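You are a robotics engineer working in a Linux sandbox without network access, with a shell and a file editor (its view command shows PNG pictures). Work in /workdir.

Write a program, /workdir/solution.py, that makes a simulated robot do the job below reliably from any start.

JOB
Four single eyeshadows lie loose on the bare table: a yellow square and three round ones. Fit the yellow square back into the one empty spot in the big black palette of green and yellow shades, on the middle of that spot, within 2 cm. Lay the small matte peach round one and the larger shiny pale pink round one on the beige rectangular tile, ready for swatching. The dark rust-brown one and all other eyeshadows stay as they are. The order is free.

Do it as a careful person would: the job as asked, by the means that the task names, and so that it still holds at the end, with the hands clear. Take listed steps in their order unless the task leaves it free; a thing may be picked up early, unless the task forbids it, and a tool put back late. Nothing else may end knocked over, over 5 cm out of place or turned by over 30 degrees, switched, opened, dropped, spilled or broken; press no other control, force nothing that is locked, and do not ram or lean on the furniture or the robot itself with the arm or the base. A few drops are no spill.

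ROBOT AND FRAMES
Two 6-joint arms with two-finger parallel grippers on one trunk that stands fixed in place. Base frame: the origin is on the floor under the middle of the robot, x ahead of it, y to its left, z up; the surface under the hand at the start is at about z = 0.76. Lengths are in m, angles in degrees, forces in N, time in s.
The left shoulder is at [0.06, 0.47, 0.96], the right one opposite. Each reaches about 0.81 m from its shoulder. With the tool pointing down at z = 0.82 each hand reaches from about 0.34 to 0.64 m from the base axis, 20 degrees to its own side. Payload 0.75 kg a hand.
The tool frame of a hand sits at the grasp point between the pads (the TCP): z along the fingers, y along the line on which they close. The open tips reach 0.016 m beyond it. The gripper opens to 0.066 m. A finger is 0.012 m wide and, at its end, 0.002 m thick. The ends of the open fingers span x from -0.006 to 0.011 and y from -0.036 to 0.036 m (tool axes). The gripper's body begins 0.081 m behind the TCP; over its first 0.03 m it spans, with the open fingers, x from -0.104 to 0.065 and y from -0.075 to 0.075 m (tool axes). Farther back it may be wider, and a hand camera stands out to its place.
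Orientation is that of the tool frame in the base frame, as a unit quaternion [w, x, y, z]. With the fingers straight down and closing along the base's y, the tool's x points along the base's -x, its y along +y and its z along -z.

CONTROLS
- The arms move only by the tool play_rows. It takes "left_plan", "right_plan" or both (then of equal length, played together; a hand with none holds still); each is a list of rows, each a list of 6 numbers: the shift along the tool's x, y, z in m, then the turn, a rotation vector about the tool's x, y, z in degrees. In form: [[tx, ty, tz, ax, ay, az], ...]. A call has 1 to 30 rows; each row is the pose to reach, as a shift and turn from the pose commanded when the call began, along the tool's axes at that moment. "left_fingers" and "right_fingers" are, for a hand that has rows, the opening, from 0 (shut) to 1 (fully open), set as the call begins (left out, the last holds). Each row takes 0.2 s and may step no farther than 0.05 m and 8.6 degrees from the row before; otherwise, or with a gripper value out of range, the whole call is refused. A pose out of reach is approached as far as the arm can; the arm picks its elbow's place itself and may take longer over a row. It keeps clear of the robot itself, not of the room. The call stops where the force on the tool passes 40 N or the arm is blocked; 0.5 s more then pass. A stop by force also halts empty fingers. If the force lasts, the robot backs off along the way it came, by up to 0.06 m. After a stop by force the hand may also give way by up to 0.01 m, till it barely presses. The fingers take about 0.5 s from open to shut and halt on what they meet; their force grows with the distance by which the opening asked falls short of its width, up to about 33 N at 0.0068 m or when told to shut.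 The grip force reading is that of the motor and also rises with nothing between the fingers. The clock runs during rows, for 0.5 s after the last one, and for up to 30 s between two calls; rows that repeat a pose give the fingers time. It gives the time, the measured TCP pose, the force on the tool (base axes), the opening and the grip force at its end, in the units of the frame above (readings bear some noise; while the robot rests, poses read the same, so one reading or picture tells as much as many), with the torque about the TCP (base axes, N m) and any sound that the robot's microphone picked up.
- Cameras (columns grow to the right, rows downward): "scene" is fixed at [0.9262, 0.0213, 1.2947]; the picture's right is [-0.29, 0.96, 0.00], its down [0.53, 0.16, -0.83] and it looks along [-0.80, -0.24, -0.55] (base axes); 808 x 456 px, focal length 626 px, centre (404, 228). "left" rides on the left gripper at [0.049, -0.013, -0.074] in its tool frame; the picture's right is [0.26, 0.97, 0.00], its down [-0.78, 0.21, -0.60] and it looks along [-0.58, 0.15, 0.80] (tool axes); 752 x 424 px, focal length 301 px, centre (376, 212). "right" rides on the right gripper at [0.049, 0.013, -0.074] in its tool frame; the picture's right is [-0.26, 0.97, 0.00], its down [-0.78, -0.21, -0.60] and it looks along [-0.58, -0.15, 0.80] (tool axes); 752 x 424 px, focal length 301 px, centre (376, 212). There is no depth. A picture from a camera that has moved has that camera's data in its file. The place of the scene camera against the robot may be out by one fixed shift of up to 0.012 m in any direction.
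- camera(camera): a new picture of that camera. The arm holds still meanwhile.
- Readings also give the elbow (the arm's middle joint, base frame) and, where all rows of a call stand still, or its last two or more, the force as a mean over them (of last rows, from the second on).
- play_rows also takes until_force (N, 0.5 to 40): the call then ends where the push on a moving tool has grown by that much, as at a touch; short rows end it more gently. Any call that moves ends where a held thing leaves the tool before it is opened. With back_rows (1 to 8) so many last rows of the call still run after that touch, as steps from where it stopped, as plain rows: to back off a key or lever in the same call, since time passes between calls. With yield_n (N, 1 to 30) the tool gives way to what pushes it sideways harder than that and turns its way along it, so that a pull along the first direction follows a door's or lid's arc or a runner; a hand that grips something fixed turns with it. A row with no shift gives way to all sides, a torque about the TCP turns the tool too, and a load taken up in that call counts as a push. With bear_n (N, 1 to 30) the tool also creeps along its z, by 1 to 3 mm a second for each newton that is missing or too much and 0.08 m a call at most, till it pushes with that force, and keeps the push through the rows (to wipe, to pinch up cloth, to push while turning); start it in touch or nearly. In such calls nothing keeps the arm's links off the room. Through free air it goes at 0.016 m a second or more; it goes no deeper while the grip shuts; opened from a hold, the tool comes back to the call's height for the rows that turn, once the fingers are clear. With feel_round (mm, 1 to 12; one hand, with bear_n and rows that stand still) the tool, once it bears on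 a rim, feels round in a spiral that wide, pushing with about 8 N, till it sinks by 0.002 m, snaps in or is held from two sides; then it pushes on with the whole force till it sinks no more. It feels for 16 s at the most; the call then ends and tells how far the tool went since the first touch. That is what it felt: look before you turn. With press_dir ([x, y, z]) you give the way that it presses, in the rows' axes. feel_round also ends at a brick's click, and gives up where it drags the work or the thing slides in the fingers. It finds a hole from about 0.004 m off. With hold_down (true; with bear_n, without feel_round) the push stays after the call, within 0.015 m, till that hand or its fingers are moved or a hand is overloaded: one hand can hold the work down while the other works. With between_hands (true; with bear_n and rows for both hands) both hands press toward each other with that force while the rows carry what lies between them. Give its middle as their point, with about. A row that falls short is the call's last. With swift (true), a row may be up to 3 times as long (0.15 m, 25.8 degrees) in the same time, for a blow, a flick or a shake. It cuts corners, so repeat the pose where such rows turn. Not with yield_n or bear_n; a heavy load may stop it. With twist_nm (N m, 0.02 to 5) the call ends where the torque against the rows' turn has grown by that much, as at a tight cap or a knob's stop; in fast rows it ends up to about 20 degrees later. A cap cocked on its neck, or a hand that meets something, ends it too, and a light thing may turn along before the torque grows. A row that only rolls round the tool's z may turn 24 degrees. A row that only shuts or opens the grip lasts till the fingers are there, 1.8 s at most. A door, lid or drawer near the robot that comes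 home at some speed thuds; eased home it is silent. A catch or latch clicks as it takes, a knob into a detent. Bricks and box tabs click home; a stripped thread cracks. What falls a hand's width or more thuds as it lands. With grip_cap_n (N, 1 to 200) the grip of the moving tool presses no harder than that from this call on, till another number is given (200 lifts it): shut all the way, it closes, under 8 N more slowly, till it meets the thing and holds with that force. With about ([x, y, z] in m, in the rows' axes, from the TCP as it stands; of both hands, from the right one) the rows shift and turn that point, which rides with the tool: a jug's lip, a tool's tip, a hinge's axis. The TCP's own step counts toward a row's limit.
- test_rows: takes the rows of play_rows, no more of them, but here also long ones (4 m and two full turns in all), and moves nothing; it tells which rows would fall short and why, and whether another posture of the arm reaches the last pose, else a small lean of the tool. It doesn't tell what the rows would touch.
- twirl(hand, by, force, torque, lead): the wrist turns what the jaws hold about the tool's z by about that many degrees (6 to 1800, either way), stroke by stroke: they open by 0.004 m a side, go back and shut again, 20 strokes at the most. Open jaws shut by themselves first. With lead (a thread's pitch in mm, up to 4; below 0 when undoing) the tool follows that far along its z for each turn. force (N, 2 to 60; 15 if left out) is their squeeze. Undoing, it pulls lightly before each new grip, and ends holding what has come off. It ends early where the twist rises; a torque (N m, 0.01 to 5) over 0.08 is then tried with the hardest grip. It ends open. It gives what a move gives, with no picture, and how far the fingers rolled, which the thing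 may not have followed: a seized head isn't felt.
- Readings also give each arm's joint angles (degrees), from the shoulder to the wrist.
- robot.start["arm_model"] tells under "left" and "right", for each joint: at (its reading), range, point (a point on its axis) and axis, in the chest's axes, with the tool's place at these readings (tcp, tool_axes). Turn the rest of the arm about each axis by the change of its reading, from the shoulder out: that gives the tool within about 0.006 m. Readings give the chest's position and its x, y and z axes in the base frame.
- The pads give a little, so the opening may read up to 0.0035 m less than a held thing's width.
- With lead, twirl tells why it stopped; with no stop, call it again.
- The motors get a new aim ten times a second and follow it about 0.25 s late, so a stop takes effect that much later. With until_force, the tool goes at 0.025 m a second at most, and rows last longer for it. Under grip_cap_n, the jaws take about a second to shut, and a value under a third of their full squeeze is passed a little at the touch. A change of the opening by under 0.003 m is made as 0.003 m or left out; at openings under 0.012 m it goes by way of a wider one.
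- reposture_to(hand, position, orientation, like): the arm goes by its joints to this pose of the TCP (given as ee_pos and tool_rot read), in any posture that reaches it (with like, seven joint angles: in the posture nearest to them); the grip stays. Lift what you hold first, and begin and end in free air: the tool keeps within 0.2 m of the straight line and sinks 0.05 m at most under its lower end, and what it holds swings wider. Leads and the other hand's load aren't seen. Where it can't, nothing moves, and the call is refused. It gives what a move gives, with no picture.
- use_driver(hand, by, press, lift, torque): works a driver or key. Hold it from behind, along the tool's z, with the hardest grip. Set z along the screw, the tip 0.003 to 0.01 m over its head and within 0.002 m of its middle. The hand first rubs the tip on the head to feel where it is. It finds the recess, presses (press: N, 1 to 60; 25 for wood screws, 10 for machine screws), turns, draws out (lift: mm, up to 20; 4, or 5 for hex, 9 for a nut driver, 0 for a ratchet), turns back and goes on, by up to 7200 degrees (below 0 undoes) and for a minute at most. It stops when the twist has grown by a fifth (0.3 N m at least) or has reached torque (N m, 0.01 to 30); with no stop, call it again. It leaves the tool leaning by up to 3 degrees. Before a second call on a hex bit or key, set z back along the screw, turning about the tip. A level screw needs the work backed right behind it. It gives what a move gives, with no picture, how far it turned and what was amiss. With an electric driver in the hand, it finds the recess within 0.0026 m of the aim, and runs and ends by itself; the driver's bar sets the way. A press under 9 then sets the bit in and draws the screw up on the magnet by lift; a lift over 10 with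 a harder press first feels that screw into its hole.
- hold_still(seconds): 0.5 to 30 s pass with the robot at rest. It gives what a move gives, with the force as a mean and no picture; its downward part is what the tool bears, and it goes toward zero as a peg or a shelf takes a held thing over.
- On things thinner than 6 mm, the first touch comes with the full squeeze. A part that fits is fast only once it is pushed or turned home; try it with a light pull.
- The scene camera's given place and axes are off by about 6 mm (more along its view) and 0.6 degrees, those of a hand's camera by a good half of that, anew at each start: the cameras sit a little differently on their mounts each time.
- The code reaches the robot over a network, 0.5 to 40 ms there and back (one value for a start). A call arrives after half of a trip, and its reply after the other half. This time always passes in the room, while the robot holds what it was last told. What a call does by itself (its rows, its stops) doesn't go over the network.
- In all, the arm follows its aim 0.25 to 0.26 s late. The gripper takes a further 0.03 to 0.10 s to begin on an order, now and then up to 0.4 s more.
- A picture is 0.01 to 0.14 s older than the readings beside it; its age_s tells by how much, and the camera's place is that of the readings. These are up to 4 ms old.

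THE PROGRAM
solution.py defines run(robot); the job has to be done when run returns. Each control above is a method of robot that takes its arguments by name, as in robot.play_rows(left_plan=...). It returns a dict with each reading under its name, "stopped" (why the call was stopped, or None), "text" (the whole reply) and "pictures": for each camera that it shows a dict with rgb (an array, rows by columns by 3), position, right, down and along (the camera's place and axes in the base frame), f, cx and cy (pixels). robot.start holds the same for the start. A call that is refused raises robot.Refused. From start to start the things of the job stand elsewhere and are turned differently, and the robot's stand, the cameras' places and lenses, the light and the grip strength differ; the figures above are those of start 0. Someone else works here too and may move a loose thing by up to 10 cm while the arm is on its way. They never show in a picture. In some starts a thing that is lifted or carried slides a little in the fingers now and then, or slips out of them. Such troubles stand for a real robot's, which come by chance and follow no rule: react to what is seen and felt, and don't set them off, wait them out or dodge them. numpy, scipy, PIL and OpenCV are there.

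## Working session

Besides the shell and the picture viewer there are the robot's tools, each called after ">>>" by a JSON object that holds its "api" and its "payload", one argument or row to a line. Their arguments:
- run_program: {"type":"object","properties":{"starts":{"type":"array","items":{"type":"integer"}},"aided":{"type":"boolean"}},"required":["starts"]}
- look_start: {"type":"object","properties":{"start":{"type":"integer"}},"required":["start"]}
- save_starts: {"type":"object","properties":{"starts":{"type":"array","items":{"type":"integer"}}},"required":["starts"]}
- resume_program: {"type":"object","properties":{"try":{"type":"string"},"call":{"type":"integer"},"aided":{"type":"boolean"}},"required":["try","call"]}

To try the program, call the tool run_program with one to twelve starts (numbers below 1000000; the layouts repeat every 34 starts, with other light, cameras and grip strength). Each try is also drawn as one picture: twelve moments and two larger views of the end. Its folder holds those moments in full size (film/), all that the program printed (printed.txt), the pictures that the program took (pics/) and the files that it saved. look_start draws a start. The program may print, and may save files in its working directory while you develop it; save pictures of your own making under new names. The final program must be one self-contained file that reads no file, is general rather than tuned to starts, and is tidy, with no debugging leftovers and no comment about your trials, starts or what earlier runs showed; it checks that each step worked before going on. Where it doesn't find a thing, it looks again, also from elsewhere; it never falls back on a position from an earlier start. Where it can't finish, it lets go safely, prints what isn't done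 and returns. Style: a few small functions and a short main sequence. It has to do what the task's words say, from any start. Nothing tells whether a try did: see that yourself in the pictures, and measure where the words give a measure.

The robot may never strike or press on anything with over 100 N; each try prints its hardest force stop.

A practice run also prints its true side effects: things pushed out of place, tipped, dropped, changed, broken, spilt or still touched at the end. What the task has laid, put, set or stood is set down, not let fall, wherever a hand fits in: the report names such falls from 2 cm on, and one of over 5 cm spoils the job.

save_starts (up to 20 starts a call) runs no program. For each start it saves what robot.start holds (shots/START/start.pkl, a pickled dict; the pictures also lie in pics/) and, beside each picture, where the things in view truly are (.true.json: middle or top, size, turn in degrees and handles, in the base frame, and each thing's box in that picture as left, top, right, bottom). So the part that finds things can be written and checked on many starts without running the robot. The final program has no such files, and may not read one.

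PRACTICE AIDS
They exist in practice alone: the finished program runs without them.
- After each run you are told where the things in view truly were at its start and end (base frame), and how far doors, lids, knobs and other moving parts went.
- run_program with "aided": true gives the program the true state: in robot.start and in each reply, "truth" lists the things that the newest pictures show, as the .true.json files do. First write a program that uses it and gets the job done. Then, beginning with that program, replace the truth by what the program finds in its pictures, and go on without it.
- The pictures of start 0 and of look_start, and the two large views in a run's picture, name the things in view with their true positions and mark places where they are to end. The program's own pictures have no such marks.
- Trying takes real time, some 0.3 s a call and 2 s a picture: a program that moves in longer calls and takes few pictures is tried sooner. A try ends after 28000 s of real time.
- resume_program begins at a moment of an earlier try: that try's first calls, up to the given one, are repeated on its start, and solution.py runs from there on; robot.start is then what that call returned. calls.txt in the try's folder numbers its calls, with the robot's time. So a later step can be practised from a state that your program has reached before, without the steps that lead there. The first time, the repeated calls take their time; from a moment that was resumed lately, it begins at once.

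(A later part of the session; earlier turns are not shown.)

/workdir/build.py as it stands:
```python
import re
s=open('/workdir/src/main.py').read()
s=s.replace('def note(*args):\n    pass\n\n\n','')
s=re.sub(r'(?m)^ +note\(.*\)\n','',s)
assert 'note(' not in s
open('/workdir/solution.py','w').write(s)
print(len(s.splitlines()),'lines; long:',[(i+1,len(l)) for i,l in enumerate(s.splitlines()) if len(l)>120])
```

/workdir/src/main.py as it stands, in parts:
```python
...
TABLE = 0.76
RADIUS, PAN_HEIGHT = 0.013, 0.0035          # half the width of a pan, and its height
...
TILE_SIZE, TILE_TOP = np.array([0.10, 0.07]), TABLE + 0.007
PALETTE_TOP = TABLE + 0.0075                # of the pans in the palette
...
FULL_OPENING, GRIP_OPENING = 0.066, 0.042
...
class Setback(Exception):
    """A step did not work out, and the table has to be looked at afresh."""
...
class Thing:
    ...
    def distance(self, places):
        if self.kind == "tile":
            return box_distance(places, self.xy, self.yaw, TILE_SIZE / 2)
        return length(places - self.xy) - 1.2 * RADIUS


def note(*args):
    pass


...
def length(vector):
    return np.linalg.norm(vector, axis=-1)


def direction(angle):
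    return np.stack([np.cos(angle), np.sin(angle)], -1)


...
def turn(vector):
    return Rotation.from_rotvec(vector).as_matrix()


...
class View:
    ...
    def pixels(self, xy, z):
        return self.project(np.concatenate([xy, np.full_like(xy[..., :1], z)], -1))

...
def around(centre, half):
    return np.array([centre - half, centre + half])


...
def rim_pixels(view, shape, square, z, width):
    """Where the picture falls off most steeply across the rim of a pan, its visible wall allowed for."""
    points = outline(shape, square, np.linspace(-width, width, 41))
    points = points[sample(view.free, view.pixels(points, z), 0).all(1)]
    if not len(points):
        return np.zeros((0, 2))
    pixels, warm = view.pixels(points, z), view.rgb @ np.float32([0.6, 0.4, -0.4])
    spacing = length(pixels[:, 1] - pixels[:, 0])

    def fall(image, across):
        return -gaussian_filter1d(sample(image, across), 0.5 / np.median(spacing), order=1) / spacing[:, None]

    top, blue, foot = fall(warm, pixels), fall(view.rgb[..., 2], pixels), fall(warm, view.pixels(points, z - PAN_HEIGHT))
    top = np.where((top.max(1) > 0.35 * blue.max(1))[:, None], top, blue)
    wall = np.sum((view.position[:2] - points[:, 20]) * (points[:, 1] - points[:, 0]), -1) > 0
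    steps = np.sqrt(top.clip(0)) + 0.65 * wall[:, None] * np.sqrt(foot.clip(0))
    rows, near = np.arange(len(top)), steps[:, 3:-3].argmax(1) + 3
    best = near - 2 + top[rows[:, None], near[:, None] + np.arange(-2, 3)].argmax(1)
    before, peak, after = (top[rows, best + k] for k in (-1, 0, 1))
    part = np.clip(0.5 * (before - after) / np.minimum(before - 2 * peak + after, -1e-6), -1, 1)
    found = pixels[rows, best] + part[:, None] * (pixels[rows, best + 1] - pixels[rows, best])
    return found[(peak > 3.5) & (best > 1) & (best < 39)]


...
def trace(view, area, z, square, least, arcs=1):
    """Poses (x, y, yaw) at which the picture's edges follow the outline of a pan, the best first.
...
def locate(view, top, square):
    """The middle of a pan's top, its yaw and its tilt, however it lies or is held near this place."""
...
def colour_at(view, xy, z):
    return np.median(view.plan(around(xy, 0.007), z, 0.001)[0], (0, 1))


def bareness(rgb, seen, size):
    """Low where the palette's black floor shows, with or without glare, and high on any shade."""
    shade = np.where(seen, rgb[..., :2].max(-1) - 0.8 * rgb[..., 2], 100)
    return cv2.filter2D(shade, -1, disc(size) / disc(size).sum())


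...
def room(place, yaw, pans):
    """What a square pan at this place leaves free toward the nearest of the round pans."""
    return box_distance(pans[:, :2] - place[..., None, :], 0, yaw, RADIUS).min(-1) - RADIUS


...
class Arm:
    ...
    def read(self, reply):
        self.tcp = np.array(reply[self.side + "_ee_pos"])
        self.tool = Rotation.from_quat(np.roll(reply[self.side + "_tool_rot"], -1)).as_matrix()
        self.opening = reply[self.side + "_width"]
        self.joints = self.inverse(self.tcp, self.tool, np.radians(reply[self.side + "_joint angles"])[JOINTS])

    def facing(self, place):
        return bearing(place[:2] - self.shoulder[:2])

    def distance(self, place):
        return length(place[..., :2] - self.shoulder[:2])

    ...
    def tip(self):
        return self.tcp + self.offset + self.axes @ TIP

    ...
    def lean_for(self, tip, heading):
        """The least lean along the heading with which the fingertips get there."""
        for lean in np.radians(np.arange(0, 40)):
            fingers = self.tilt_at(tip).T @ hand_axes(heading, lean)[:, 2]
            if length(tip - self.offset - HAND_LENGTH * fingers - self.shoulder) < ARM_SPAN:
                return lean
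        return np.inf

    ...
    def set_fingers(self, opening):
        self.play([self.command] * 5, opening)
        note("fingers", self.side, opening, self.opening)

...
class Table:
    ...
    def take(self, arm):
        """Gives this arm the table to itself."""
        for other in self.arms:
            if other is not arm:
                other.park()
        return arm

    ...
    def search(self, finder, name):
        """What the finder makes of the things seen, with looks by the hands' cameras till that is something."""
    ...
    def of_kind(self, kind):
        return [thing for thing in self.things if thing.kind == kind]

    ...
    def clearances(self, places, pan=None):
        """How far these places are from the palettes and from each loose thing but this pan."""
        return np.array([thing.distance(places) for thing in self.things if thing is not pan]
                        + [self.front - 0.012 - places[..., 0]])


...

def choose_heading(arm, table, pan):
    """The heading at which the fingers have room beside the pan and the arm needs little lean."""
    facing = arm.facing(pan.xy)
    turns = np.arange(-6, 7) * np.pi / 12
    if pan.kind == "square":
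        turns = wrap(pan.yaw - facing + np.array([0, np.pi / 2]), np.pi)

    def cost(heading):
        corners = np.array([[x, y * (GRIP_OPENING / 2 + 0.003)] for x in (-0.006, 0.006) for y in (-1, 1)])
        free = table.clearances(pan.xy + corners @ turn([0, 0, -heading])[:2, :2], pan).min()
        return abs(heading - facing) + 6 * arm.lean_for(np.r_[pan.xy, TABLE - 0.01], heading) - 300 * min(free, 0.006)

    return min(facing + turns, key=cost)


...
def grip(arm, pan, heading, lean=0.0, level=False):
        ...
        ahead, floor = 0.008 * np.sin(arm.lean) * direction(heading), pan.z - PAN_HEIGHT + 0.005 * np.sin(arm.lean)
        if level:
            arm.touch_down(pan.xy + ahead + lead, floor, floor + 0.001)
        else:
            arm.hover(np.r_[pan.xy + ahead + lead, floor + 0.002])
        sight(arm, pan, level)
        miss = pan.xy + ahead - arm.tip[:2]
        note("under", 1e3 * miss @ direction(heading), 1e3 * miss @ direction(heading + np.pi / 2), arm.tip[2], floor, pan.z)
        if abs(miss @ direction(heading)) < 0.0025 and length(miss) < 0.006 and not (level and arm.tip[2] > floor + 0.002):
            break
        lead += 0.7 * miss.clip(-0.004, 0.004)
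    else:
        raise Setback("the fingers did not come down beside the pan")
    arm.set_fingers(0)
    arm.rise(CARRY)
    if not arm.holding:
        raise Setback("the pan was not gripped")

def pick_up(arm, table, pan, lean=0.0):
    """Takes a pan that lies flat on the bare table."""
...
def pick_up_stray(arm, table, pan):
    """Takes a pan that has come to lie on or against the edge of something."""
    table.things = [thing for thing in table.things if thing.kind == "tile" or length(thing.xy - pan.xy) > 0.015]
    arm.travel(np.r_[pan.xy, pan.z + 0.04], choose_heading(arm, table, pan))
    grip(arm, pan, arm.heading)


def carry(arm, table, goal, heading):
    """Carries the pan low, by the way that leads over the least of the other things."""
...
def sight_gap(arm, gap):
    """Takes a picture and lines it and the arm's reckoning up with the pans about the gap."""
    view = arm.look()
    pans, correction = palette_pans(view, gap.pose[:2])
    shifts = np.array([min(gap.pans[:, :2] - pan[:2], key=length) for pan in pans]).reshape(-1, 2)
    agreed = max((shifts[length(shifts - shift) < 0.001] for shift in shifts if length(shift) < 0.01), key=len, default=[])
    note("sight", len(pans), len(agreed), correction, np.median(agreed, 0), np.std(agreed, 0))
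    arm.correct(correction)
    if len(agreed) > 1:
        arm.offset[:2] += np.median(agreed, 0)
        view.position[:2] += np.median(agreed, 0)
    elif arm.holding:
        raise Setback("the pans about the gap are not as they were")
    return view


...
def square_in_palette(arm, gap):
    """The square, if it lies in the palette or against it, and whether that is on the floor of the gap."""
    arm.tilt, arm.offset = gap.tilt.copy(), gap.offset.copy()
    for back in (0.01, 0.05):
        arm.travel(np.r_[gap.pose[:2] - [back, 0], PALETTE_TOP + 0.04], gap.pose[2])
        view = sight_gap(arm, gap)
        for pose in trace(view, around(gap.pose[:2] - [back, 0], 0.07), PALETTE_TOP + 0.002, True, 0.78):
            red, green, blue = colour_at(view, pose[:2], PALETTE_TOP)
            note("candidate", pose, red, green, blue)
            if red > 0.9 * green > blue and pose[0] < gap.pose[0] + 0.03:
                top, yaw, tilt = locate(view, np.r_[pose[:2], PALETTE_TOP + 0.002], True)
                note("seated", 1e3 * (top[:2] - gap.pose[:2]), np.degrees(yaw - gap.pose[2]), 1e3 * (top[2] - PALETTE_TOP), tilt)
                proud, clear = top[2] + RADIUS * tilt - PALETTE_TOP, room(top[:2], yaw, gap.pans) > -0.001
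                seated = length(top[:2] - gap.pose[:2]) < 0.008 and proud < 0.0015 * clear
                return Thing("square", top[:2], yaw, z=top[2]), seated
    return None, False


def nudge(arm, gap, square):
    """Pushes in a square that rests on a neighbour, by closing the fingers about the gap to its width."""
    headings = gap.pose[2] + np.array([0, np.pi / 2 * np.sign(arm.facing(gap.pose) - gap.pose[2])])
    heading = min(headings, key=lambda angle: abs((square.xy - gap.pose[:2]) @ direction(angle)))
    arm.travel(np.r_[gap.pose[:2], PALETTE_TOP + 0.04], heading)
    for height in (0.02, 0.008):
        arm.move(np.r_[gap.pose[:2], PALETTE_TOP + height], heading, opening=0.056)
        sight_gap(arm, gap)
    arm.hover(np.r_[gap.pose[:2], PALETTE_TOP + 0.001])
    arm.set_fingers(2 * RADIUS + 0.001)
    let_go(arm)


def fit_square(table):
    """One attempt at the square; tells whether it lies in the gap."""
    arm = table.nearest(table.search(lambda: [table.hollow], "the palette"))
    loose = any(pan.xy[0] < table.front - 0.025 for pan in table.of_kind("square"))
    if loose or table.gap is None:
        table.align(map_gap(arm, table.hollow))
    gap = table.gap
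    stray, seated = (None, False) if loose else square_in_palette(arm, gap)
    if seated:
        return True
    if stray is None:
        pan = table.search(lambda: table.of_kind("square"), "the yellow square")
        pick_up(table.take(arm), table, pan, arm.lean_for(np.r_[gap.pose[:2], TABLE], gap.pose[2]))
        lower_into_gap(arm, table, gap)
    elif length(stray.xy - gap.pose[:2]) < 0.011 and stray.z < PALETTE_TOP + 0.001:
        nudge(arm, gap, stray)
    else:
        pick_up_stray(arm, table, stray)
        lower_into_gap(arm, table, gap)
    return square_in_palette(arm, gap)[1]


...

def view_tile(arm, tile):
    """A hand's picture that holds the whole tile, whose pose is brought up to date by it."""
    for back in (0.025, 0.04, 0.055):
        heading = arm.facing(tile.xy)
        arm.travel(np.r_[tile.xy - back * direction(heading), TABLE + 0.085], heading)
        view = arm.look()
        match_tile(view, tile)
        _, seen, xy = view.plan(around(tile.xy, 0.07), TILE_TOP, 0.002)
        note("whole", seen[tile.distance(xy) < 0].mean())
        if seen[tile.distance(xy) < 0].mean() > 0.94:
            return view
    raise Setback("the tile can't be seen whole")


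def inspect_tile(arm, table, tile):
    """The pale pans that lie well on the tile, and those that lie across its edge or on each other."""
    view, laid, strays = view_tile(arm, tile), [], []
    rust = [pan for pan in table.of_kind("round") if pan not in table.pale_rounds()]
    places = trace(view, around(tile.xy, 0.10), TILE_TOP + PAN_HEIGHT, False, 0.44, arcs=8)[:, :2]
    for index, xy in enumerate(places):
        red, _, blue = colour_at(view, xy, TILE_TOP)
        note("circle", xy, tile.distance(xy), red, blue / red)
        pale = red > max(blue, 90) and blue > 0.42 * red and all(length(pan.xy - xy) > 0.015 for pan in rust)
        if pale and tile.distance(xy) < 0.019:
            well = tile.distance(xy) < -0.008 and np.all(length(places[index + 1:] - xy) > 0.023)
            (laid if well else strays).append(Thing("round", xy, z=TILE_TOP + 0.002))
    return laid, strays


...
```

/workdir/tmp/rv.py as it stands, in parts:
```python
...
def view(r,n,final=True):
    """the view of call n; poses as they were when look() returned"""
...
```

>>> {"api": "run_program", "payload": {
  "starts": [21,13,17,23,24,28,30,32,33,4],
  "aided": true
}}

```text
start 21: the program ran to its end; ended at 135 s after 96 calls; force stops 0; side effects: none; picture: runs/015_start21/film.png
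truly, at the start (base frame, m): square light lemon matte eyeshadow middle [0.306, -0.295, 0.762], turned 168.0 degrees; gap among the yellow eyeshadows top [0.531, -0.3, 0.764], turned -90.0 degrees; round peach matte eyeshadow middle [0.276, 0.013, 0.762], turned 174.0 degrees; swatch tile middle [0.421, -0.012, 0.763], turned -171.0 degrees; round salmon metallic eyeshadow middle [0.339, -0.275, 0.762], turned 165.0 degrees; round dusty rust matte eyeshadow middle [0.31, -0.21, 0.762], turned -90.0 degrees; round scarlet matte eyeshadow middle [0.521, -0.023, 0.779], turned -90.0 degrees; round apricot satin eyeshadow middle [0.523, 0.034, 0.785], turned -90.0 degrees; square brick satin eyeshadow middle [0.521, -0.05, 0.776], turned -91.0 degrees; round apricot matte eyeshadow middle [0.527, 0.005, 0.782], turned -90.0 degrees; square dusty raspberry satin eyeshadow middle [0.524, 0.07, 0.788], turned -90.0 degrees; square rosewood shimmer eyeshadow middle [0.549, -0.025, 0.779], turned -91.0 degrees; round brick satin eyeshadow middle [0.547, -0.052, 0.776], turned -90.0 degrees; square apricot matte eyeshadow middle [0.557, 0.001, 0.782], turned -91.0 degrees; round burgundy metallic eyeshadow middle [0.551, 0.07, 0.788], turned -90.0 degrees; round deep watermelon pink matte eyeshadow middle [0.557, 0.036, 0.785], turned -90.0 degrees
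truly, at the end (base frame, m): square light lemon matte eyeshadow middle [0.531, -0.295, 0.766], turned 178.0 degrees; gap among the yellow eyeshadows top [0.531, -0.3, 0.764], turned -90.0 degrees; round peach matte eyeshadow middle [0.411, -0.034, 0.769], turned 160.0 degrees; swatch tile middle [0.422, -0.013, 0.763], turned -171.0 degrees; round salmon metallic eyeshadow middle [0.42, 0.006, 0.769], turned -178.0 degrees; release button of the pan lifter middle [0.515, -0.65, 0.88], slid to -0.0 (shut 0.0, open 0.01); magnetic pan lifter middle [0.515, -0.65, 0.822], turned -90.0 degrees; rubber stamp middle [0.415, 0.48, 0.799], turned -90.0 degrees; lifter stand middle [0.515, -0.65, 0.782], turned -90.0 degrees; face cloth middle [0.327, -0.827, 0.763], its own corners [[0.224, -0.72, 0.763], [0.219, -0.924, 0.763], [0.424, -0.93, 0.763], [0.43, -0.727, 0.764]], 100% lying open; nine-pan palette middle [0.535, -0.555, 0.765], turned -180.0 degrees; shader brush middle [0.525, -0.802, 0.784], turned 0.0 degrees; kitchen scale middle [0.59, 0.535, 0.769], turned -90.0 degrees; brush rest middle [0.525, -0.815, 0.773], turned -90.0 degrees; blending brush middle [0.525, -0.827, 0.784], turned 0.0 degrees; nine-pan palette spine middle [0.595, -0.555, 0.761], turned to -0.0 degrees (shut 0.0, open 90.0)
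truly, parts that move: release button of the pan lifter slides from 0 (shut) to 10 (open) mm: -0 at the start, -0 to -0 on the way, -0 at the end; nine-pan palette spine turns from 0 (shut) to 90 (open) degrees: -0 at the start, -0 to -0 on the way, -0 at the end
Done.

start 13: the program ran to its end; ended at 137 s after 101 calls; force stops 0; side effects: none; picture: runs/015_start13/film.png
truly, at the start (base frame, m): square light lemon matte eyeshadow middle [0.359, -0.311, 0.762], turned 79.0 degrees; gap among the yellow eyeshadows top [0.531, -0.3, 0.764], turned -90.0 degrees; round peach matte eyeshadow middle [0.375, -0.009, 0.762], turned 176.0 degrees; swatch tile middle [0.412, -0.204, 0.763], turned -13.0 degrees; round salmon metallic eyeshadow middle [0.41, -0.385, 0.762], turned 65.0 degrees; round dusty rust matte eyeshadow middle [0.31, -0.21, 0.762], turned -90.0 degrees; square fern green matte eyeshadow middle [0.503, -0.35, 0.766], turned -90.0 degrees; round olive shimmer eyeshadow middle [0.504, -0.403, 0.766], turned -90.0 degrees; round olive satin eyeshadow middle [0.507, -0.377, 0.766], turned -90.0 degrees; round jade satin eyeshadow middle [0.513, -0.323, 0.766], turned -90.0 degrees; round mustard satin eyeshadow middle [0.503, -0.299, 0.766], turned -90.0 degrees; round leaf green satin eyeshadow middle [0.53, -0.35, 0.766], turned -90.0 degrees; round khaki glitter eyeshadow middle [0.531, -0.404, 0.766], turned -90.0 degrees; square moss matte eyeshadow middle [0.537, -0.376, 0.766], turned -81.0 degrees; round chartreuse shimmer eyeshadow middle [0.503, -0.272, 0.766], turned -90.0 degrees; round jade satin eyeshadow middle [0.54, -0.323, 0.766], turned -90.0 degrees
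truly, at the end (base frame, m): square light lemon matte eyeshadow middle [0.53, -0.295, 0.766], turned 88.0 degrees; gap among the yellow eyeshadows top [0.531, -0.3, 0.764], turned -90.0 degrees; round peach matte eyeshadow middle [0.412, -0.224, 0.769], turned 157.0 degrees; swatch tile middle [0.415, -0.206, 0.763], turned -13.0 degrees; round salmon metallic eyeshadow middle [0.419, -0.187, 0.769], turned 91.0 degrees; release button of the pan lifter middle [0.515, -0.65, 0.88], slid to -0.0 (shut 0.0, open 0.01); recipe board middle [0.32, 0.53, 0.761], turned -90.0 degrees; magnetic pan lifter middle [0.515, -0.65, 0.822], turned -90.0 degrees; rubber stamp middle [0.415, 0.48, 0.799], turned -90.0 degrees; lifter stand middle [0.515, -0.65, 0.782], turned -90.0 degrees; face cloth middle [0.327, -0.827, 0.763], its own corners [[0.224, -0.72, 0.763], [0.219, -0.924, 0.763], [0.424, -0.93, 0.763], [0.429, -0.727, 0.764]], 100% lying open; nine-pan palette middle [0.535, -0.555, 0.765], turned 180.0 degrees; shader brush middle [0.525, -0.802, 0.784], turned 0.0 degrees; round olive shimmer eyeshadow middle [0.504, -0.403, 0.766], turned -90.0 degrees; kitchen scale middle [0.59, 0.535, 0.769], turned -90.0 degrees; nine-pan palette spine middle [0.595, -0.555, 0.761], turned to -0.0 degrees (shut 0.0, open 90.0)
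truly, parts that move: release button of the pan lifter slides from 0 (shut) to 10 (open) mm: -0 at the start, -0 to -0 on the way, -0 at the end; nine-pan palette spine turns from 0 (shut) to 90 (open) degrees: -0 at the start, -0 to -0 on the way, -0 at the end
Setback: the pan is not where it was
Done.

start 17: the program ran to its end; ended at 142 s after 104 calls; force stops 0; side effects: none; picture: runs/015_start17/film.png
truly, at the start (base frame, m): square light lemon matte eyeshadow middle [0.404, -0.222, 0.762], turned -56.0 degrees; gap among the yellow eyeshadows top [0.531, -0.3, 0.764], turned -90.0 degrees; round peach matte eyeshadow middle [0.338, -0.044, 0.762], turned -111.0 degrees; swatch tile middle [0.301, -0.131, 0.763], turned 146.0 degrees; round salmon metallic eyeshadow middle [0.288, -0.276, 0.762], turned -3.0 degrees; round dusty rust matte eyeshadow middle [0.31, -0.21, 0.762], turned -90.0 degrees; round scarlet matte eyeshadow middle [0.521, -0.023, 0.779], turned -90.0 degrees; round apricot satin eyeshadow middle [0.523, 0.034, 0.785], turned -90.0 degrees; round apricot matte eyeshadow middle [0.527, 0.005, 0.782], turned -90.0 degrees; square brick satin eyeshadow middle [0.521, -0.05, 0.776], turned -91.0 degrees; square dusty raspberry satin eyeshadow middle [0.524, 0.07, 0.788], turned -90.0 degrees; square rosewood shimmer eyeshadow middle [0.549, -0.025, 0.779], turned -91.0 degrees; square fern green matte eyeshadow middle [0.503, -0.35, 0.766], turned -90.0 degrees; round brick satin eyeshadow middle [0.547, -0.052, 0.776], turned -90.0 degrees; round olive satin eyeshadow middle [0.507, -0.376, 0.766], turned -90.0 degrees; square apricot matte eyeshadow middle [0.557, 0.001, 0.782], turned -91.0 degrees
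truly, at the end (base frame, m): square light lemon matte eyeshadow middle [0.53, -0.295, 0.766], turned -89.0 degrees; gap among the yellow eyeshadows top [0.531, -0.3, 0.764], turned -90.0 degrees; round peach matte eyeshadow middle [0.291, -0.151, 0.769], turned -116.0 degrees; swatch tile middle [0.304, -0.134, 0.763], turned 145.0 degrees; round salmon metallic eyeshadow middle [0.314, -0.117, 0.769], turned 11.0 degrees; release button of the pan lifter middle [0.515, -0.65, 0.88], slid to -0.0 (shut 0.0, open 0.01); recipe board middle [0.32, 0.53, 0.761], turned -90.0 degrees; magnetic pan lifter middle [0.515, -0.65, 0.822], turned -90.0 degrees; rubber stamp middle [0.415, 0.48, 0.799], turned -90.0 degrees; lifter stand middle [0.515, -0.65, 0.782], turned -90.0 degrees; face cloth middle [0.327, -0.827, 0.763], its own corners [[0.224, -0.72, 0.763], [0.219, -0.924, 0.763], [0.424, -0.93, 0.763], [0.43, -0.727, 0.764]], 100% lying open; kitchen scale tare button middle [0.504, 0.48, 0.779], slid to -0.0 (shut 0.0, open 0.002); nine-pan palette middle [0.535, -0.555, 0.765], turned -180.0 degrees; shader brush middle [0.525, -0.802, 0.784], turned 0.0 degrees; kitchen scale middle [0.59, 0.535, 0.769], turned -90.0 degrees; round olive shimmer eyeshadow middle [0.504, -0.403, 0.766], turned -90.0 degrees
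truly, parts that move: release button of the pan lifter slides from 0 (shut) to 10 (open) mm: -0 at the start, -0 to -0 on the way, -0 at the end; kitchen scale tare button slides from 0 (shut) to 2 (open) mm: -0 at the start, -0 to -0 on the way, -0 at the end
Setback: the pan is not where it was
Done.

start 23: the program ran to its end; ended at 127 s after 89 calls; force stops 0; side effects: none; picture: runs/015_start23/film.png
truly, at the start (base frame, m): square light lemon matte eyeshadow middle [0.435, -0.243, 0.762], turned -86.0 degrees; gap among the yellow eyeshadows top [0.531, -0.3, 0.764], turned -90.0 degrees; round peach matte eyeshadow middle [0.453, 0.049, 0.762], turned -154.0 degrees; swatch tile middle [0.327, -0.062, 0.763], turned 57.0 degrees; round salmon metallic eyeshadow middle [0.338, -0.325, 0.762], turned 4.0 degrees; round dusty rust matte eyeshadow middle [0.31, -0.21, 0.762], turned -90.0 degrees; square fern green matte eyeshadow middle [0.503, -0.35, 0.766], turned -90.0 degrees; round olive satin eyeshadow middle [0.507, -0.376, 0.766], turned -90.0 degrees; round mustard satin eyeshadow middle [0.503, -0.298, 0.766], turned -90.0 degrees; round olive shimmer eyeshadow middle [0.504, -0.403, 0.766], turned -90.0 degrees; round jade satin eyeshadow middle [0.513, -0.323, 0.766], turned -90.0 degrees; round chartreuse shimmer eyeshadow middle [0.503, -0.272, 0.766], turned -90.0 degrees; round leaf green satin eyeshadow middle [0.53, -0.349, 0.766], turned -90.0 degrees; round dusty ice mint satin eyeshadow middle [0.508, -0.245, 0.766], turned -90.0 degrees; round khaki glitter eyeshadow middle [0.531, -0.404, 0.766], turned -90.0 degrees; square moss matte eyeshadow middle [0.537, -0.376, 0.766], turned -81.0 degrees
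truly, at the end (base frame, m): square light lemon matte eyeshadow middle [0.531, -0.295, 0.766], turned -90.0 degrees; gap among the yellow eyeshadows top [0.531, -0.3, 0.764], turned -90.0 degrees; round peach matte eyeshadow middle [0.343, -0.077, 0.769], turned 172.0 degrees; swatch tile middle [0.324, -0.063, 0.763], turned 57.0 degrees; round salmon metallic eyeshadow middle [0.308, -0.053, 0.769], turned 33.0 degrees; release button of the pan lifter middle [0.515, -0.65, 0.88], slid to -0.0 (shut 0.0, open 0.01); magnetic pan lifter middle [0.515, -0.65, 0.822], turned -90.0 degrees; lifter stand middle [0.515, -0.65, 0.782], turned -90.0 degrees; face cloth middle [0.327, -0.827, 0.763], its own corners [[0.224, -0.72, 0.763], [0.219, -0.924, 0.763], [0.424, -0.93, 0.763], [0.43, -0.727, 0.764]], 100% lying open; nine-pan palette middle [0.535, -0.555, 0.765], turned -180.0 degrees; shader brush middle [0.525, -0.802, 0.784], turned 0.0 degrees; brush rest middle [0.525, -0.815, 0.773], turned -90.0 degrees; blending brush middle [0.525, -0.827, 0.784], turned 0.0 degrees; round olive shimmer eyeshadow middle [0.504, -0.403, 0.766], turned -90.0 degrees; nine-pan palette spine middle [0.595, -0.555, 0.761], turned to -0.0 degrees (shut 0.0, open 90.0); round khaki glitter eyeshadow middle [0.531, -0.404, 0.766], turned -90.0 degrees
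truly, parts that move: release button of the pan lifter slides from 0 (shut) to 10 (open) mm: -0 at the start, -0 to -0 on the way, -0 at the end; nine-pan palette spine turns from 0 (shut) to 90 (open) degrees: -0 at the start, -0 to -0 on the way, -0 at the end
Done.

start 24: the program ran to its end; ended at 128 s after 90 calls; force stops 0; side effects: none; picture: runs/015_start24/film.png
truly, at the start (base frame, m): square light lemon matte eyeshadow middle [0.416, -0.405, 0.762], turned 74.0 degrees; gap among the yellow eyeshadows top [0.531, -0.3, 0.764], turned -90.0 degrees; round peach matte eyeshadow middle [0.325, 0.056, 0.762], turned 97.0 degrees; swatch tile middle [0.418, -0.124, 0.763], turned -176.0 degrees; round salmon metallic eyeshadow middle [0.381, -0.252, 0.762], turned 47.0 degrees; round dusty rust matte eyeshadow middle [0.31, -0.21, 0.762], turned -90.0 degrees; release button of the pan lifter middle [0.515, -0.65, 0.88], slid to -0.0 (shut 0.0, open 0.01); round scarlet matte eyeshadow middle [0.521, -0.023, 0.779], turned -90.0 degrees; round olive shimmer eyeshadow middle [0.504, -0.403, 0.766], turned -90.0 degrees; square brick satin eyeshadow middle [0.521, -0.05, 0.776], turned -91.0 degrees; round apricot satin eyeshadow middle [0.523, 0.034, 0.785], turned -90.0 degrees; round apricot matte eyeshadow middle [0.527, 0.005, 0.782], turned -90.0 degrees; round olive satin eyeshadow middle [0.507, -0.376, 0.766], turned -90.0 degrees; square dusty raspberry satin eyeshadow middle [0.524, 0.07, 0.788], turned -90.0 degrees; round khaki glitter eyeshadow middle [0.531, -0.404, 0.766], turned -90.0 degrees; magnetic pan lifter middle [0.515, -0.65, 0.822], turned -90.0 degrees
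truly, at the end (base frame, m): square light lemon matte eyeshadow middle [0.531, -0.295, 0.766], turned 89.0 degrees; gap among the yellow eyeshadows top [0.531, -0.3, 0.764], turned -90.0 degrees; round peach matte eyeshadow middle [0.408, -0.142, 0.769], turned 83.0 degrees; swatch tile middle [0.418, -0.123, 0.763], turned -176.0 degrees; round salmon metallic eyeshadow middle [0.417, -0.104, 0.769], turned 57.0 degrees; release button of the pan lifter middle [0.515, -0.65, 0.88], slid to -0.0 (shut 0.0, open 0.01); rubber stamp middle [0.415, 0.48, 0.799], turned -90.0 degrees; magnetic pan lifter middle [0.515, -0.65, 0.822], turned -90.0 degrees; lifter stand middle [0.515, -0.65, 0.782], turned -90.0 degrees; face cloth middle [0.327, -0.827, 0.763], its own corners [[0.224, -0.72, 0.763], [0.219, -0.924, 0.763], [0.424, -0.93, 0.763], [0.43, -0.727, 0.764]], 100% lying open; nine-pan palette middle [0.535, -0.555, 0.765], turned -180.0 degrees; shader brush middle [0.525, -0.802, 0.784], turned 0.0 degrees; kitchen scale middle [0.59, 0.535, 0.769], turned -90.0 degrees; brush rest middle [0.525, -0.815, 0.773], turned -90.0 degrees; round olive shimmer eyeshadow middle [0.504, -0.403, 0.766], turned -90.0 degrees; blending brush middle [0.525, -0.827, 0.784], turned 0.0 degrees
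truly, parts that move: release button of the pan lifter slides from 0 (shut) to 10 (open) mm: -0 at the start, -0 to -0 on the way, -0 at the end; nine-pan palette spine turns from 0 (shut) to 90 (open) degrees: -0 at the start, -0 to -0 on the way, -0 at the end
Done.

start 28: the program ran to its end; ended at 135 s after 89 calls; force stops 0; side effects: none; picture: runs/015_start28/film.png
truly, at the start (base frame, m): square light lemon matte eyeshadow middle [0.375, -0.37, 0.762], turned -156.0 degrees; gap among the yellow eyeshadows top [0.531, -0.3, 0.764], turned -90.0 degrees; round peach matte eyeshadow middle [0.403, -0.07, 0.762], turned 23.0 degrees; swatch tile middle [0.335, -0.021, 0.763], turned 14.0 degrees; round salmon metallic eyeshadow middle [0.449, -0.248, 0.762], turned -171.0 degrees; round scarlet matte eyeshadow middle [0.521, -0.024, 0.779], turned -90.0 degrees; round apricot satin eyeshadow middle [0.523, 0.034, 0.785], turned -90.0 degrees; round apricot matte eyeshadow middle [0.527, 0.005, 0.782], turned -90.0 degrees; square brick satin eyeshadow middle [0.521, -0.05, 0.776], turned -91.0 degrees; square dusty raspberry satin eyeshadow middle [0.524, 0.07, 0.788], turned -90.0 degrees; square rosewood shimmer eyeshadow middle [0.549, -0.025, 0.779], turned -91.0 degrees; round brick satin eyeshadow middle [0.547, -0.052, 0.776], turned -90.0 degrees; square apricot matte eyeshadow middle [0.557, 0.001, 0.782], turned -91.0 degrees; round deep watermelon pink matte eyeshadow middle [0.557, 0.035, 0.785], turned -90.0 degrees; round burgundy metallic eyeshadow middle [0.551, 0.07, 0.788], turned -90.0 degrees; round dusty rust matte eyeshadow middle [0.31, -0.21, 0.762], turned -90.0 degrees
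truly, at the end (base frame, m): square light lemon matte eyeshadow middle [0.531, -0.295, 0.766], turned -179.0 degrees; gap among the yellow eyeshadows top [0.531, -0.3, 0.764], turned -90.0 degrees; round peach matte eyeshadow middle [0.34, -0.043, 0.769], turned 46.0 degrees; swatch tile middle [0.335, -0.021, 0.763], turned 14.0 degrees; round salmon metallic eyeshadow middle [0.333, -0.001, 0.769], turned -140.0 degrees; release button of the pan lifter middle [0.515, -0.65, 0.88], slid to -0.0 (shut 0.0, open 0.01); rubber stamp middle [0.415, 0.48, 0.799], turned -90.0 degrees; magnetic pan lifter middle [0.515, -0.65, 0.822], turned -90.0 degrees; lifter stand middle [0.515, -0.65, 0.782], turned -90.0 degrees; kitchen scale tare button middle [0.504, 0.48, 0.779], slid to -0.0 (shut 0.0, open 0.002); face cloth middle [0.327, -0.827, 0.763], its own corners [[0.224, -0.72, 0.763], [0.219, -0.924, 0.763], [0.424, -0.93, 0.763], [0.429, -0.727, 0.764]], 100% lying open; nine-pan palette middle [0.535, -0.555, 0.765], turned 180.0 degrees; shader brush middle [0.525, -0.802, 0.784], turned 0.0 degrees; kitchen scale middle [0.59, 0.535, 0.769], turned -90.0 degrees; round olive shimmer eyeshadow middle [0.504, -0.403, 0.766], turned -90.0 degrees; nine-pan palette spine middle [0.595, -0.555, 0.761], turned to -0.0 degrees (shut 0.0, open 90.0)
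truly, parts that move: release button of the pan lifter slides from 0 (shut) to 10 (open) mm: -0 at the start, -0 to -0 on the way, -0 at the end; kitchen scale tare button slides from 0 (shut) to 2 (open) mm: -0 at the start, -0 to -0 on the way, -0 at the end; nine-pan palette spine turns from 0 (shut) to 90 (open) degrees: -0 at the start, -0 to -0 on the way, -0 at the end
Done.

start 30: the program ran to its end; ended at 158 s after 113 calls; force stops 0; side effects: none; picture: runs/015_start30/film.png
truly, at the start (base frame, m): square light lemon matte eyeshadow middle [0.325, -0.271, 0.762], turned 120.0 degrees; gap among the yellow eyeshadows top [0.531, -0.3, 0.764], turned -90.0 degrees; round peach matte eyeshadow middle [0.307, -0.02, 0.762], turned -73.0 degrees; swatch tile middle [0.385, -0.187, 0.763], turned 27.0 degrees; round salmon metallic eyeshadow middle [0.391, -0.383, 0.762], turned 90.0 degrees; round dusty rust matte eyeshadow middle [0.31, -0.21, 0.762], turned -90.0 degrees; round scarlet matte eyeshadow middle [0.521, -0.023, 0.779], turned -90.0 degrees; round apricot satin eyeshadow middle [0.523, 0.034, 0.785], turned -90.0 degrees; round apricot matte eyeshadow middle [0.527, 0.005, 0.782], turned -90.0 degrees; square brick satin eyeshadow middle [0.521, -0.05, 0.776], turned -91.0 degrees; square dusty raspberry satin eyeshadow middle [0.524, 0.07, 0.788], turned -90.0 degrees; square rosewood shimmer eyeshadow middle [0.549, -0.025, 0.779], turned -91.0 degrees; round brick satin eyeshadow middle [0.547, -0.052, 0.776], turned -90.0 degrees; square apricot matte eyeshadow middle [0.557, 0.001, 0.782], turned -91.0 degrees; round burgundy metallic eyeshadow middle [0.551, 0.07, 0.788], turned -90.0 degrees; round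 deep watermelon pink matte eyeshadow middle [0.557, 0.036, 0.785], turned -90.0 degrees
truly, at the end (base frame, m): square light lemon matte eyeshadow middle [0.53, -0.295, 0.766], turned 90.0 degrees; gap among the yellow eyeshadows top [0.531, -0.3, 0.764], turned -90.0 degrees; round peach matte eyeshadow middle [0.391, -0.201, 0.769], turned -144.0 degrees; swatch tile middle [0.382, -0.183, 0.763], turned 27.0 degrees; round salmon metallic eyeshadow middle [0.374, -0.167, 0.769], turned 136.0 degrees; release button of the pan lifter middle [0.515, -0.65, 0.88], slid to -0.0 (shut 0.0, open 0.01); recipe board middle [0.32, 0.53, 0.761], turned -90.0 degrees; magnetic pan lifter middle [0.515, -0.65, 0.822], turned -90.0 degrees; rubber stamp middle [0.415, 0.48, 0.799], turned -90.0 degrees; lifter stand middle [0.515, -0.65, 0.782], turned -90.0 degrees; face cloth middle [0.327, -0.827, 0.763], its own corners [[0.224, -0.72, 0.763], [0.219, -0.924, 0.763], [0.424, -0.93, 0.763], [0.43, -0.727, 0.764]], 100% lying open; nine-pan palette middle [0.535, -0.555, 0.765], turned -180.0 degrees; shader brush middle [0.525, -0.802, 0.784], turned 0.0 degrees; kitchen scale middle [0.59, 0.535, 0.769], turned -90.0 degrees; brush rest middle [0.525, -0.815, 0.773], turned -90.0 degrees; blending brush middle [0.525, -0.827, 0.784], turned 0.0 degrees
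truly, parts that move: release button of the pan lifter slides from 0 (shut) to 10 (open) mm: -0 at the start, -0 to -0 on the way, -0 at the end
Setback: the pan is not where it was
Setback: stopped in row 7 (right hand): the held thing left the tool; the commanded pose is now the measured one
Done.

start 32: the program ran to its end; ended at 118 s after 90 calls; force stops 0; side effects: none; picture: runs/015_start32/film.png
truly, at the start (base frame, m): square light lemon matte eyeshadow middle [0.441, -0.332, 0.762], turned 76.0 degrees; gap among the yellow eyeshadows top [0.531, -0.3, 0.764], turned -90.0 degrees; round peach matte eyeshadow middle [0.311, -0.115, 0.762], turned 12.0 degrees; swatch tile middle [0.388, -0.231, 0.763], turned -58.0 degrees; round salmon metallic eyeshadow middle [0.292, -0.165, 0.762], turned -71.0 degrees; round dusty rust matte eyeshadow middle [0.31, -0.21, 0.762], turned -90.0 degrees; round scarlet matte eyeshadow middle [0.521, -0.023, 0.779], turned -90.0 degrees; round apricot satin eyeshadow middle [0.523, 0.034, 0.785], turned -90.0 degrees; round apricot matte eyeshadow middle [0.527, 0.005, 0.782], turned -90.0 degrees; square brick satin eyeshadow middle [0.521, -0.05, 0.776], turned -91.0 degrees; square dusty raspberry satin eyeshadow middle [0.524, 0.07, 0.788], turned -90.0 degrees; square rosewood shimmer eyeshadow middle [0.549, -0.025, 0.779], turned -91.0 degrees; round brick satin eyeshadow middle [0.547, -0.052, 0.776], turned -90.0 degrees; square apricot matte eyeshadow middle [0.557, 0.001, 0.782], turned -91.0 degrees; round burgundy metallic eyeshadow middle [0.551, 0.07, 0.788], turned -90.0 degrees; round deep watermelon pink matte eyeshadow middle [0.557, 0.036, 0.785], turned -90.0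 degrees
truly, at the end (base frame, m): square light lemon matte eyeshadow middle [0.531, -0.295, 0.766], turned 91.0 degrees; gap among the yellow eyeshadows top [0.531, -0.3, 0.764], turned -90.0 degrees; round peach matte eyeshadow middle [0.371, -0.242, 0.769], turned -7.0 degrees; swatch tile middle [0.388, -0.231, 0.763], turned -58.0 degrees; round salmon metallic eyeshadow middle [0.405, -0.222, 0.769], turned -89.0 degrees; release button of the pan lifter middle [0.515, -0.65, 0.88], slid to -0.0 (shut 0.0, open 0.01); magnetic pan lifter middle [0.515, -0.65, 0.822], turned -90.0 degrees; rubber stamp middle [0.415, 0.48, 0.799], turned -90.0 degrees; lifter stand middle [0.515, -0.65, 0.782], turned -90.0 degrees; face cloth middle [0.327, -0.827, 0.763], its own corners [[0.224, -0.72, 0.763], [0.219, -0.924, 0.763], [0.424, -0.93, 0.763], [0.43, -0.727, 0.764]], 100% lying open; nine-pan palette middle [0.535, -0.555, 0.765], turned -180.0 degrees; shader brush middle [0.525, -0.802, 0.784], turned 0.0 degrees; kitchen scale middle [0.59, 0.535, 0.769], turned -90.0 degrees; brush rest middle [0.525, -0.815, 0.773], turned -90.0 degrees; round olive shimmer eyeshadow middle [0.504, -0.403, 0.766], turned -90.0 degrees; nine-pan palette spine middle [0.595, -0.555, 0.761], turned to -0.0 degrees (shut 0.0, open 90.0)
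truly, parts that move: release button of the pan lifter slides from 0 (shut) to 10 (open) mm: -0 at the start, -0 to -0 on the way, -0 at the end; nine-pan palette spine turns from 0 (shut) to 90 (open) degrees: -0 at the start, -0 to -0 on the way, -0 at the end
Done.

start 33: the program ran to its end; ended at 143 s after 104 calls; force stops 0; side effects: none; picture: runs/015_start33/film.png
truly, at the start (base frame, m): square light lemon matte eyeshadow middle [0.345, -0.29, 0.762], turned -70.0 degrees; gap among the yellow eyeshadows top [0.531, -0.3, 0.764], turned -90.0 degrees; round peach matte eyeshadow middle [0.354, -0.08, 0.762], turned 118.0 degrees; swatch tile middle [0.43, -0.084, 0.763], turned 15.0 degrees; round salmon metallic eyeshadow middle [0.446, -0.266, 0.762], turned 126.0 degrees; round dusty rust matte eyeshadow middle [0.31, -0.21, 0.762], turned -90.0 degrees; round scarlet matte eyeshadow middle [0.521, -0.023, 0.779], turned -90.0 degrees; square brick satin eyeshadow middle [0.521, -0.05, 0.776], turned -91.0 degrees; round apricot matte eyeshadow middle [0.527, 0.005, 0.782], turned -90.0 degrees; round apricot satin eyeshadow middle [0.523, 0.034, 0.785], turned -90.0 degrees; square fern green matte eyeshadow middle [0.503, -0.35, 0.766], turned -90.0 degrees; round olive satin eyeshadow middle [0.507, -0.376, 0.766], turned -90.0 degrees; round olive shimmer eyeshadow middle [0.504, -0.403, 0.766], turned -90.0 degrees; round jade satin eyeshadow middle [0.513, -0.323, 0.766], turned -90.0 degrees; round mustard satin eyeshadow middle [0.503, -0.298, 0.766], turned -90.0 degrees; square dusty raspberry satin eyeshadow middle [0.524, 0.07, 0.788], turned -90.0 degrees
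truly, at the end (base frame, m): square light lemon matte eyeshadow middle [0.531, -0.295, 0.766], turned -90.0 degrees; gap among the yellow eyeshadows top [0.531, -0.3, 0.764], turned -90.0 degrees; round peach matte eyeshadow middle [0.435, -0.104, 0.769], turned 108.0 degrees; swatch tile middle [0.43, -0.084, 0.763], turned 15.0 degrees; round salmon metallic eyeshadow middle [0.424, -0.062, 0.769], turned 145.0 degrees; release button of the pan lifter middle [0.515, -0.65, 0.88], slid to -0.0 (shut 0.0, open 0.01); magnetic pan lifter middle [0.515, -0.65, 0.822], turned -90.0 degrees; lifter stand middle [0.515, -0.65, 0.782], turned -90.0 degrees; face cloth middle [0.327, -0.827, 0.763], its own corners [[0.224, -0.72, 0.763], [0.219, -0.924, 0.763], [0.424, -0.93, 0.763], [0.43, -0.727, 0.764]], 100% lying open; nine-pan palette middle [0.535, -0.555, 0.765], turned -180.0 degrees; shader brush middle [0.525, -0.802, 0.784], turned 0.0 degrees; kitchen scale middle [0.59, 0.535, 0.769], turned -90.0 degrees; brush rest middle [0.525, -0.815, 0.773], turned -90.0 degrees; blending brush middle [0.525, -0.827, 0.784], turned 0.0 degrees; nine-pan palette spine middle [0.595, -0.555, 0.761], turned to -0.0 degrees (shut 0.0, open 90.0); round olive shimmer eyeshadow middle [0.504, -0.403, 0.766], turned -90.0 degrees
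truly, parts that move: release button of the pan lifter slides from 0 (shut) to 10 (open) mm: -0 at the start, -0 to -0 on the way, -0 at the end; nine-pan palette spine turns from 0 (shut) to 90 (open) degrees: -0 at the start, -0 to -0 on the way, -0 at the end
Setback: the pan is not where it was
Done.

start 4: the program ran to its end; ended at 147 s after 113 calls; force stops 0; side effects: none; picture: runs/015_start4/film.png
truly, at the start (base frame, m): square light lemon matte eyeshadow middle [0.329, -0.374, 0.762], turned -174.0 degrees; gap among the yellow eyeshadows top [0.531, -0.3, 0.764], turned -90.0 degrees; round peach matte eyeshadow middle [0.351, -0.019, 0.762], turned 127.0 degrees; swatch tile middle [0.376, -0.155, 0.763], turned -161.0 degrees; round salmon metallic eyeshadow middle [0.304, -0.283, 0.762], turned 91.0 degrees; round dusty rust matte eyeshadow middle [0.31, -0.21, 0.762], turned -90.0 degrees; round scarlet matte eyeshadow middle [0.521, -0.023, 0.779], turned -90.0 degrees; square brick satin eyeshadow middle [0.521, -0.05, 0.776], turned -91.0 degrees; round apricot matte eyeshadow middle [0.527, 0.005, 0.782], turned -90.0 degrees; round apricot satin eyeshadow middle [0.523, 0.034, 0.785], turned -90.0 degrees; square dusty raspberry satin eyeshadow middle [0.524, 0.07, 0.788], turned -90.0 degrees; round brick satin eyeshadow middle [0.547, -0.052, 0.776], turned -90.0 degrees; square rosewood shimmer eyeshadow middle [0.549, -0.025, 0.779], turned -91.0 degrees; square fern green matte eyeshadow middle [0.503, -0.35, 0.766], turned -90.0 degrees; round olive satin eyeshadow middle [0.507, -0.376, 0.766], turned -90.0 degrees; round olive shimmer eyeshadow middle [0.504, -0.403, 0.766], turned -90.0 degrees
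truly, at the end (base frame, m): square light lemon matte eyeshadow middle [0.531, -0.294, 0.766], turned -178.0 degrees; gap among the yellow eyeshadows top [0.531, -0.3, 0.764], turned -90.0 degrees; round peach matte eyeshadow middle [0.383, -0.174, 0.769], turned 112.0 degrees; swatch tile middle [0.376, -0.155, 0.763], turned -161.0 degrees; round salmon metallic eyeshadow middle [0.371, -0.134, 0.769], turned 101.0 degrees; release button of the pan lifter middle [0.515, -0.65, 0.88], slid to -0.0 (shut 0.0, open 0.01); recipe board middle [0.32, 0.53, 0.761], turned -90.0 degrees; rubber stamp middle [0.415, 0.48, 0.799], turned -90.0 degrees; magnetic pan lifter middle [0.515, -0.65, 0.822], turned -90.0 degrees; lifter stand middle [0.515, -0.65, 0.782], turned -90.0 degrees; kitchen scale tare button middle [0.504, 0.48, 0.779], slid to -0.0 (shut 0.0, open 0.002); face cloth middle [0.327, -0.827, 0.763], its own corners [[0.224, -0.72, 0.763], [0.219, -0.924, 0.763], [0.424, -0.93, 0.763], [0.43, -0.727, 0.764]], 100% lying open; nine-pan palette middle [0.535, -0.555, 0.765], turned -180.0 degrees; shader brush middle [0.525, -0.802, 0.784], turned 0.0 degrees; kitchen scale middle [0.59, 0.535, 0.769], turned -90.0 degrees; brush rest middle [0.525, -0.815, 0.773], turned -90.0 degrees
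truly, parts that move: release button of the pan lifter slides from 0 (shut) to 10 (open) mm: -0 at the start, -0 to -0 on the way, -0 at the end; kitchen scale tare button slides from 0 (shut) to 2 (open) mm: -0 at the start, -0 to -0 on the way, -0 at the end
Setback: the pan is not where it was
Done.
```

```bash
cd /workdir; python - <<'E'
s=open('src/main.py').read()
def rep(a,b):
    global s
    assert s.count(a)==1,(s.count(a),a)
    s=s.replace(a,b)
rep('''def bareness(''','''def yellow_squares(view, centre, z):
    """The poses of the yellow square pans about this place, whatever they lie on."""
    for pose in trace(view, around(centre, 0.08), z, True, 0.78):
        red, green, blue = colour_at(view, pose[:2], z)
        note("candidate", pose, red, green, blue)
        if red > 0.9 * green > blue:
            yield pose


def bareness(''')
rep(s[s.index('        for pose in trace(view, around(gap.pose[:2] - [back, 0]'):s.index('def nudge(')],'''        for pose in yellow_squares(view, gap.pose[:2] - [back, 0], PALETTE_TOP + 0.002):
            if pose[0] < gap.pose[0] + 0.03:
                top, yaw, tilt = locate(view, np.r_[pose[:2], PALETTE_TOP + 0.002], True)
                note("seated", 1e3 * (top[:2] - gap.pose[:2]), np.degrees(yaw - gap.pose[2]), 1e3 * (top[2] - PALETTE_TOP), tilt)
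                proud, clear = top[2] + RADIUS * tilt - PALETTE_TOP, room(top[:2], yaw, gap.pans) > -0.001
                seated = length(top[:2] - gap.pose[:2]) < 0.008 and proud < (0.0015 if clear else 0)
                return Thing("square", top[:2], yaw, z=top[2]), seated
    return None, False


def square_on_tile(arm, table):
    """The square, if it lies on the tile or against it."""
    with suppress(Setback):
        for tile in table.of_kind("tile"):
            for pose in yellow_squares(view_tile(arm, tile), tile.xy, TILE_TOP + 0.002):
                if tile.distance(pose[:2]) < 0.025:
                    return Thing("square", pose[:2], pose[2], z=TILE_TOP + 0.002)
    return None


def take_square(arm, table, stray):
    if stray is None and not table.of_kind("square"):
        stray = square_on_tile(arm, table)
    if stray:
        pick_up_stray(arm, table, stray)
    else:
        pan, goal = table.search(lambda: table.of_kind("square"), "the yellow square"), table.gap.pose
        pick_up(table.take(arm), table, pan, arm.lean_for(np.r_[goal[:2], TABLE], goal[2]))


''')
rep(s[s.index('    if stray is None:\n        pan = table.search'):s.index('    return square_in_palette(arm, gap)[1]')],'''    if stray and length(stray.xy - gap.pose[:2]) < 0.011 and stray.z < PALETTE_TOP + 0.001:
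        nudge(arm, gap, stray)
    else:
        take_square(arm, table, stray)
        lower_into_gap(arm, table, gap)
''')
vt=s[s.index('def view_tile('):s.index('def inspect_tile(')]
rep(vt,'')
rep('def choose_heading(',vt+'def choose_heading(')
rep('''    top, blue, foot = fall(warm, pixels), fall(view.rgb[..., 2], pixels), fall(warm, view.pixels(points, z - PAN_HEIGHT))
''','''    top, foot = fall(warm, pixels), fall(warm, view.pixels(points, z - PAN_HEIGHT))
    blue = fall(view.rgb[..., 2], pixels)
''')
rep('''    def cost(heading):
        corners = np.array([[x, y * (GRIP_OPENING / 2 + 0.003)] for x in (-0.006, 0.006) for y in (-1, 1)])
        free = table.clearances(pan.xy + corners @ turn([0, 0, -heading])[:2, :2], pan).min()
        return abs(heading - facing) + 6 * arm.lean_for(np.r_[pan.xy, TABLE - 0.01], heading) - 300 * min(free, 0.006)
''','''    def cost(heading):
        corners = np.array([[x, y * (GRIP_OPENING / 2 + 0.003)] for x in (-0.006, 0.006) for y in (-1, 1)])
        free = table.clearances(pan.xy + corners @ turn([0, 0, -heading])[:2, :2], pan).min()
        lean = arm.lean_for(np.r_[pan.xy, TABLE - 0.01], heading)
        return abs(heading - facing) + 6 * lean - 300 * min(free, 0.006)
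''')
rep('''        if abs(miss @ direction(heading)) < 0.0025 and length(miss) < 0.006 and not (level and arm.tip[2] > floor + 0.002):
''','''        down = arm.tip[2] < floor + 0.002 or not level
        if down and abs(miss @ direction(heading)) < 0.0025 and length(miss) < 0.006:
''')
rep('''    agreed = max((shifts[length(shifts - shift) < 0.001] for shift in shifts if length(shift) < 0.01), key=len, default=[])
''','''    groups = [shifts[length(shifts - shift) < 0.001] for shift in shifts if length(shift) < 0.01]
    agreed = max(groups, key=len, default=[])
''')
open('src/main.py','w').write(s)
E
python build.py; python - <<'E'
import re,ast,collections
s=open('/workdir/solution.py').read()
names=collections.Counter(re.findall(r'[A-Za-z_]\w*',s))
t=ast.parse(s)
print([n for n in {x.id for x in ast.walk(t) if isinstance(x,ast.Name) and isinstance(x.ctx,ast.Store)}|{x.name for x in ast.walk(t) if isinstance(x,(ast.FunctionDef,ast.ClassDef))} if names[n]==1])
print(sorted(((x.end_lineno-x.lineno+1,x.name) for x in ast.walk(t) if isinstance(x,ast.FunctionDef)),reverse=True)[:10])
E
cat > src/inject.py <<'E'

# ======== test harness: lets go of the square over the tile, to exercise the re-grip
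_rng = np.random.default_rng()
_left = {"square": 3}
_lower = lower_into_gap
def lower_into_gap(arm, table, gap):
    if _left["square"]:
        _left["square"] -= 1
        tile = table.of_kind("tile")[0]
        off = [[0.02, 0.0], [0.02, 0.036], [0.0, -0.044]][_left["square"]] + _rng.uniform(-0.005, 0.005, 2)
        place = tile.xy + turn([0, 0, tile.yaw])[:2, :2] @ off
        carry(arm, table, place, arm.facing(place) + _rng.uniform(-0.3, 0.3))
        arm.set_fingers(0.04); note("INJECT square", np.array(off))
        raise Setback("injected")
    _lower(arm, table, gap)
_persist = persist
def persist(step, table): return _persist(step, table) if step is fit_square else True
E
cat src/main.py src/debug.py src/inject.py > solution.py
```

```text
1047 lines; long: [(682, 122)]
['run', 'REACH']
[(30, 'fit_pans'), (29, 'grip'), (25, 'lay_round'), (23, 'rim_pixels'), (22, 'identify'), (19, 'play'), (18, 'lay_on_tile'), (17, 'trace'), (17, 'recognise'), (17, 'move')]
```

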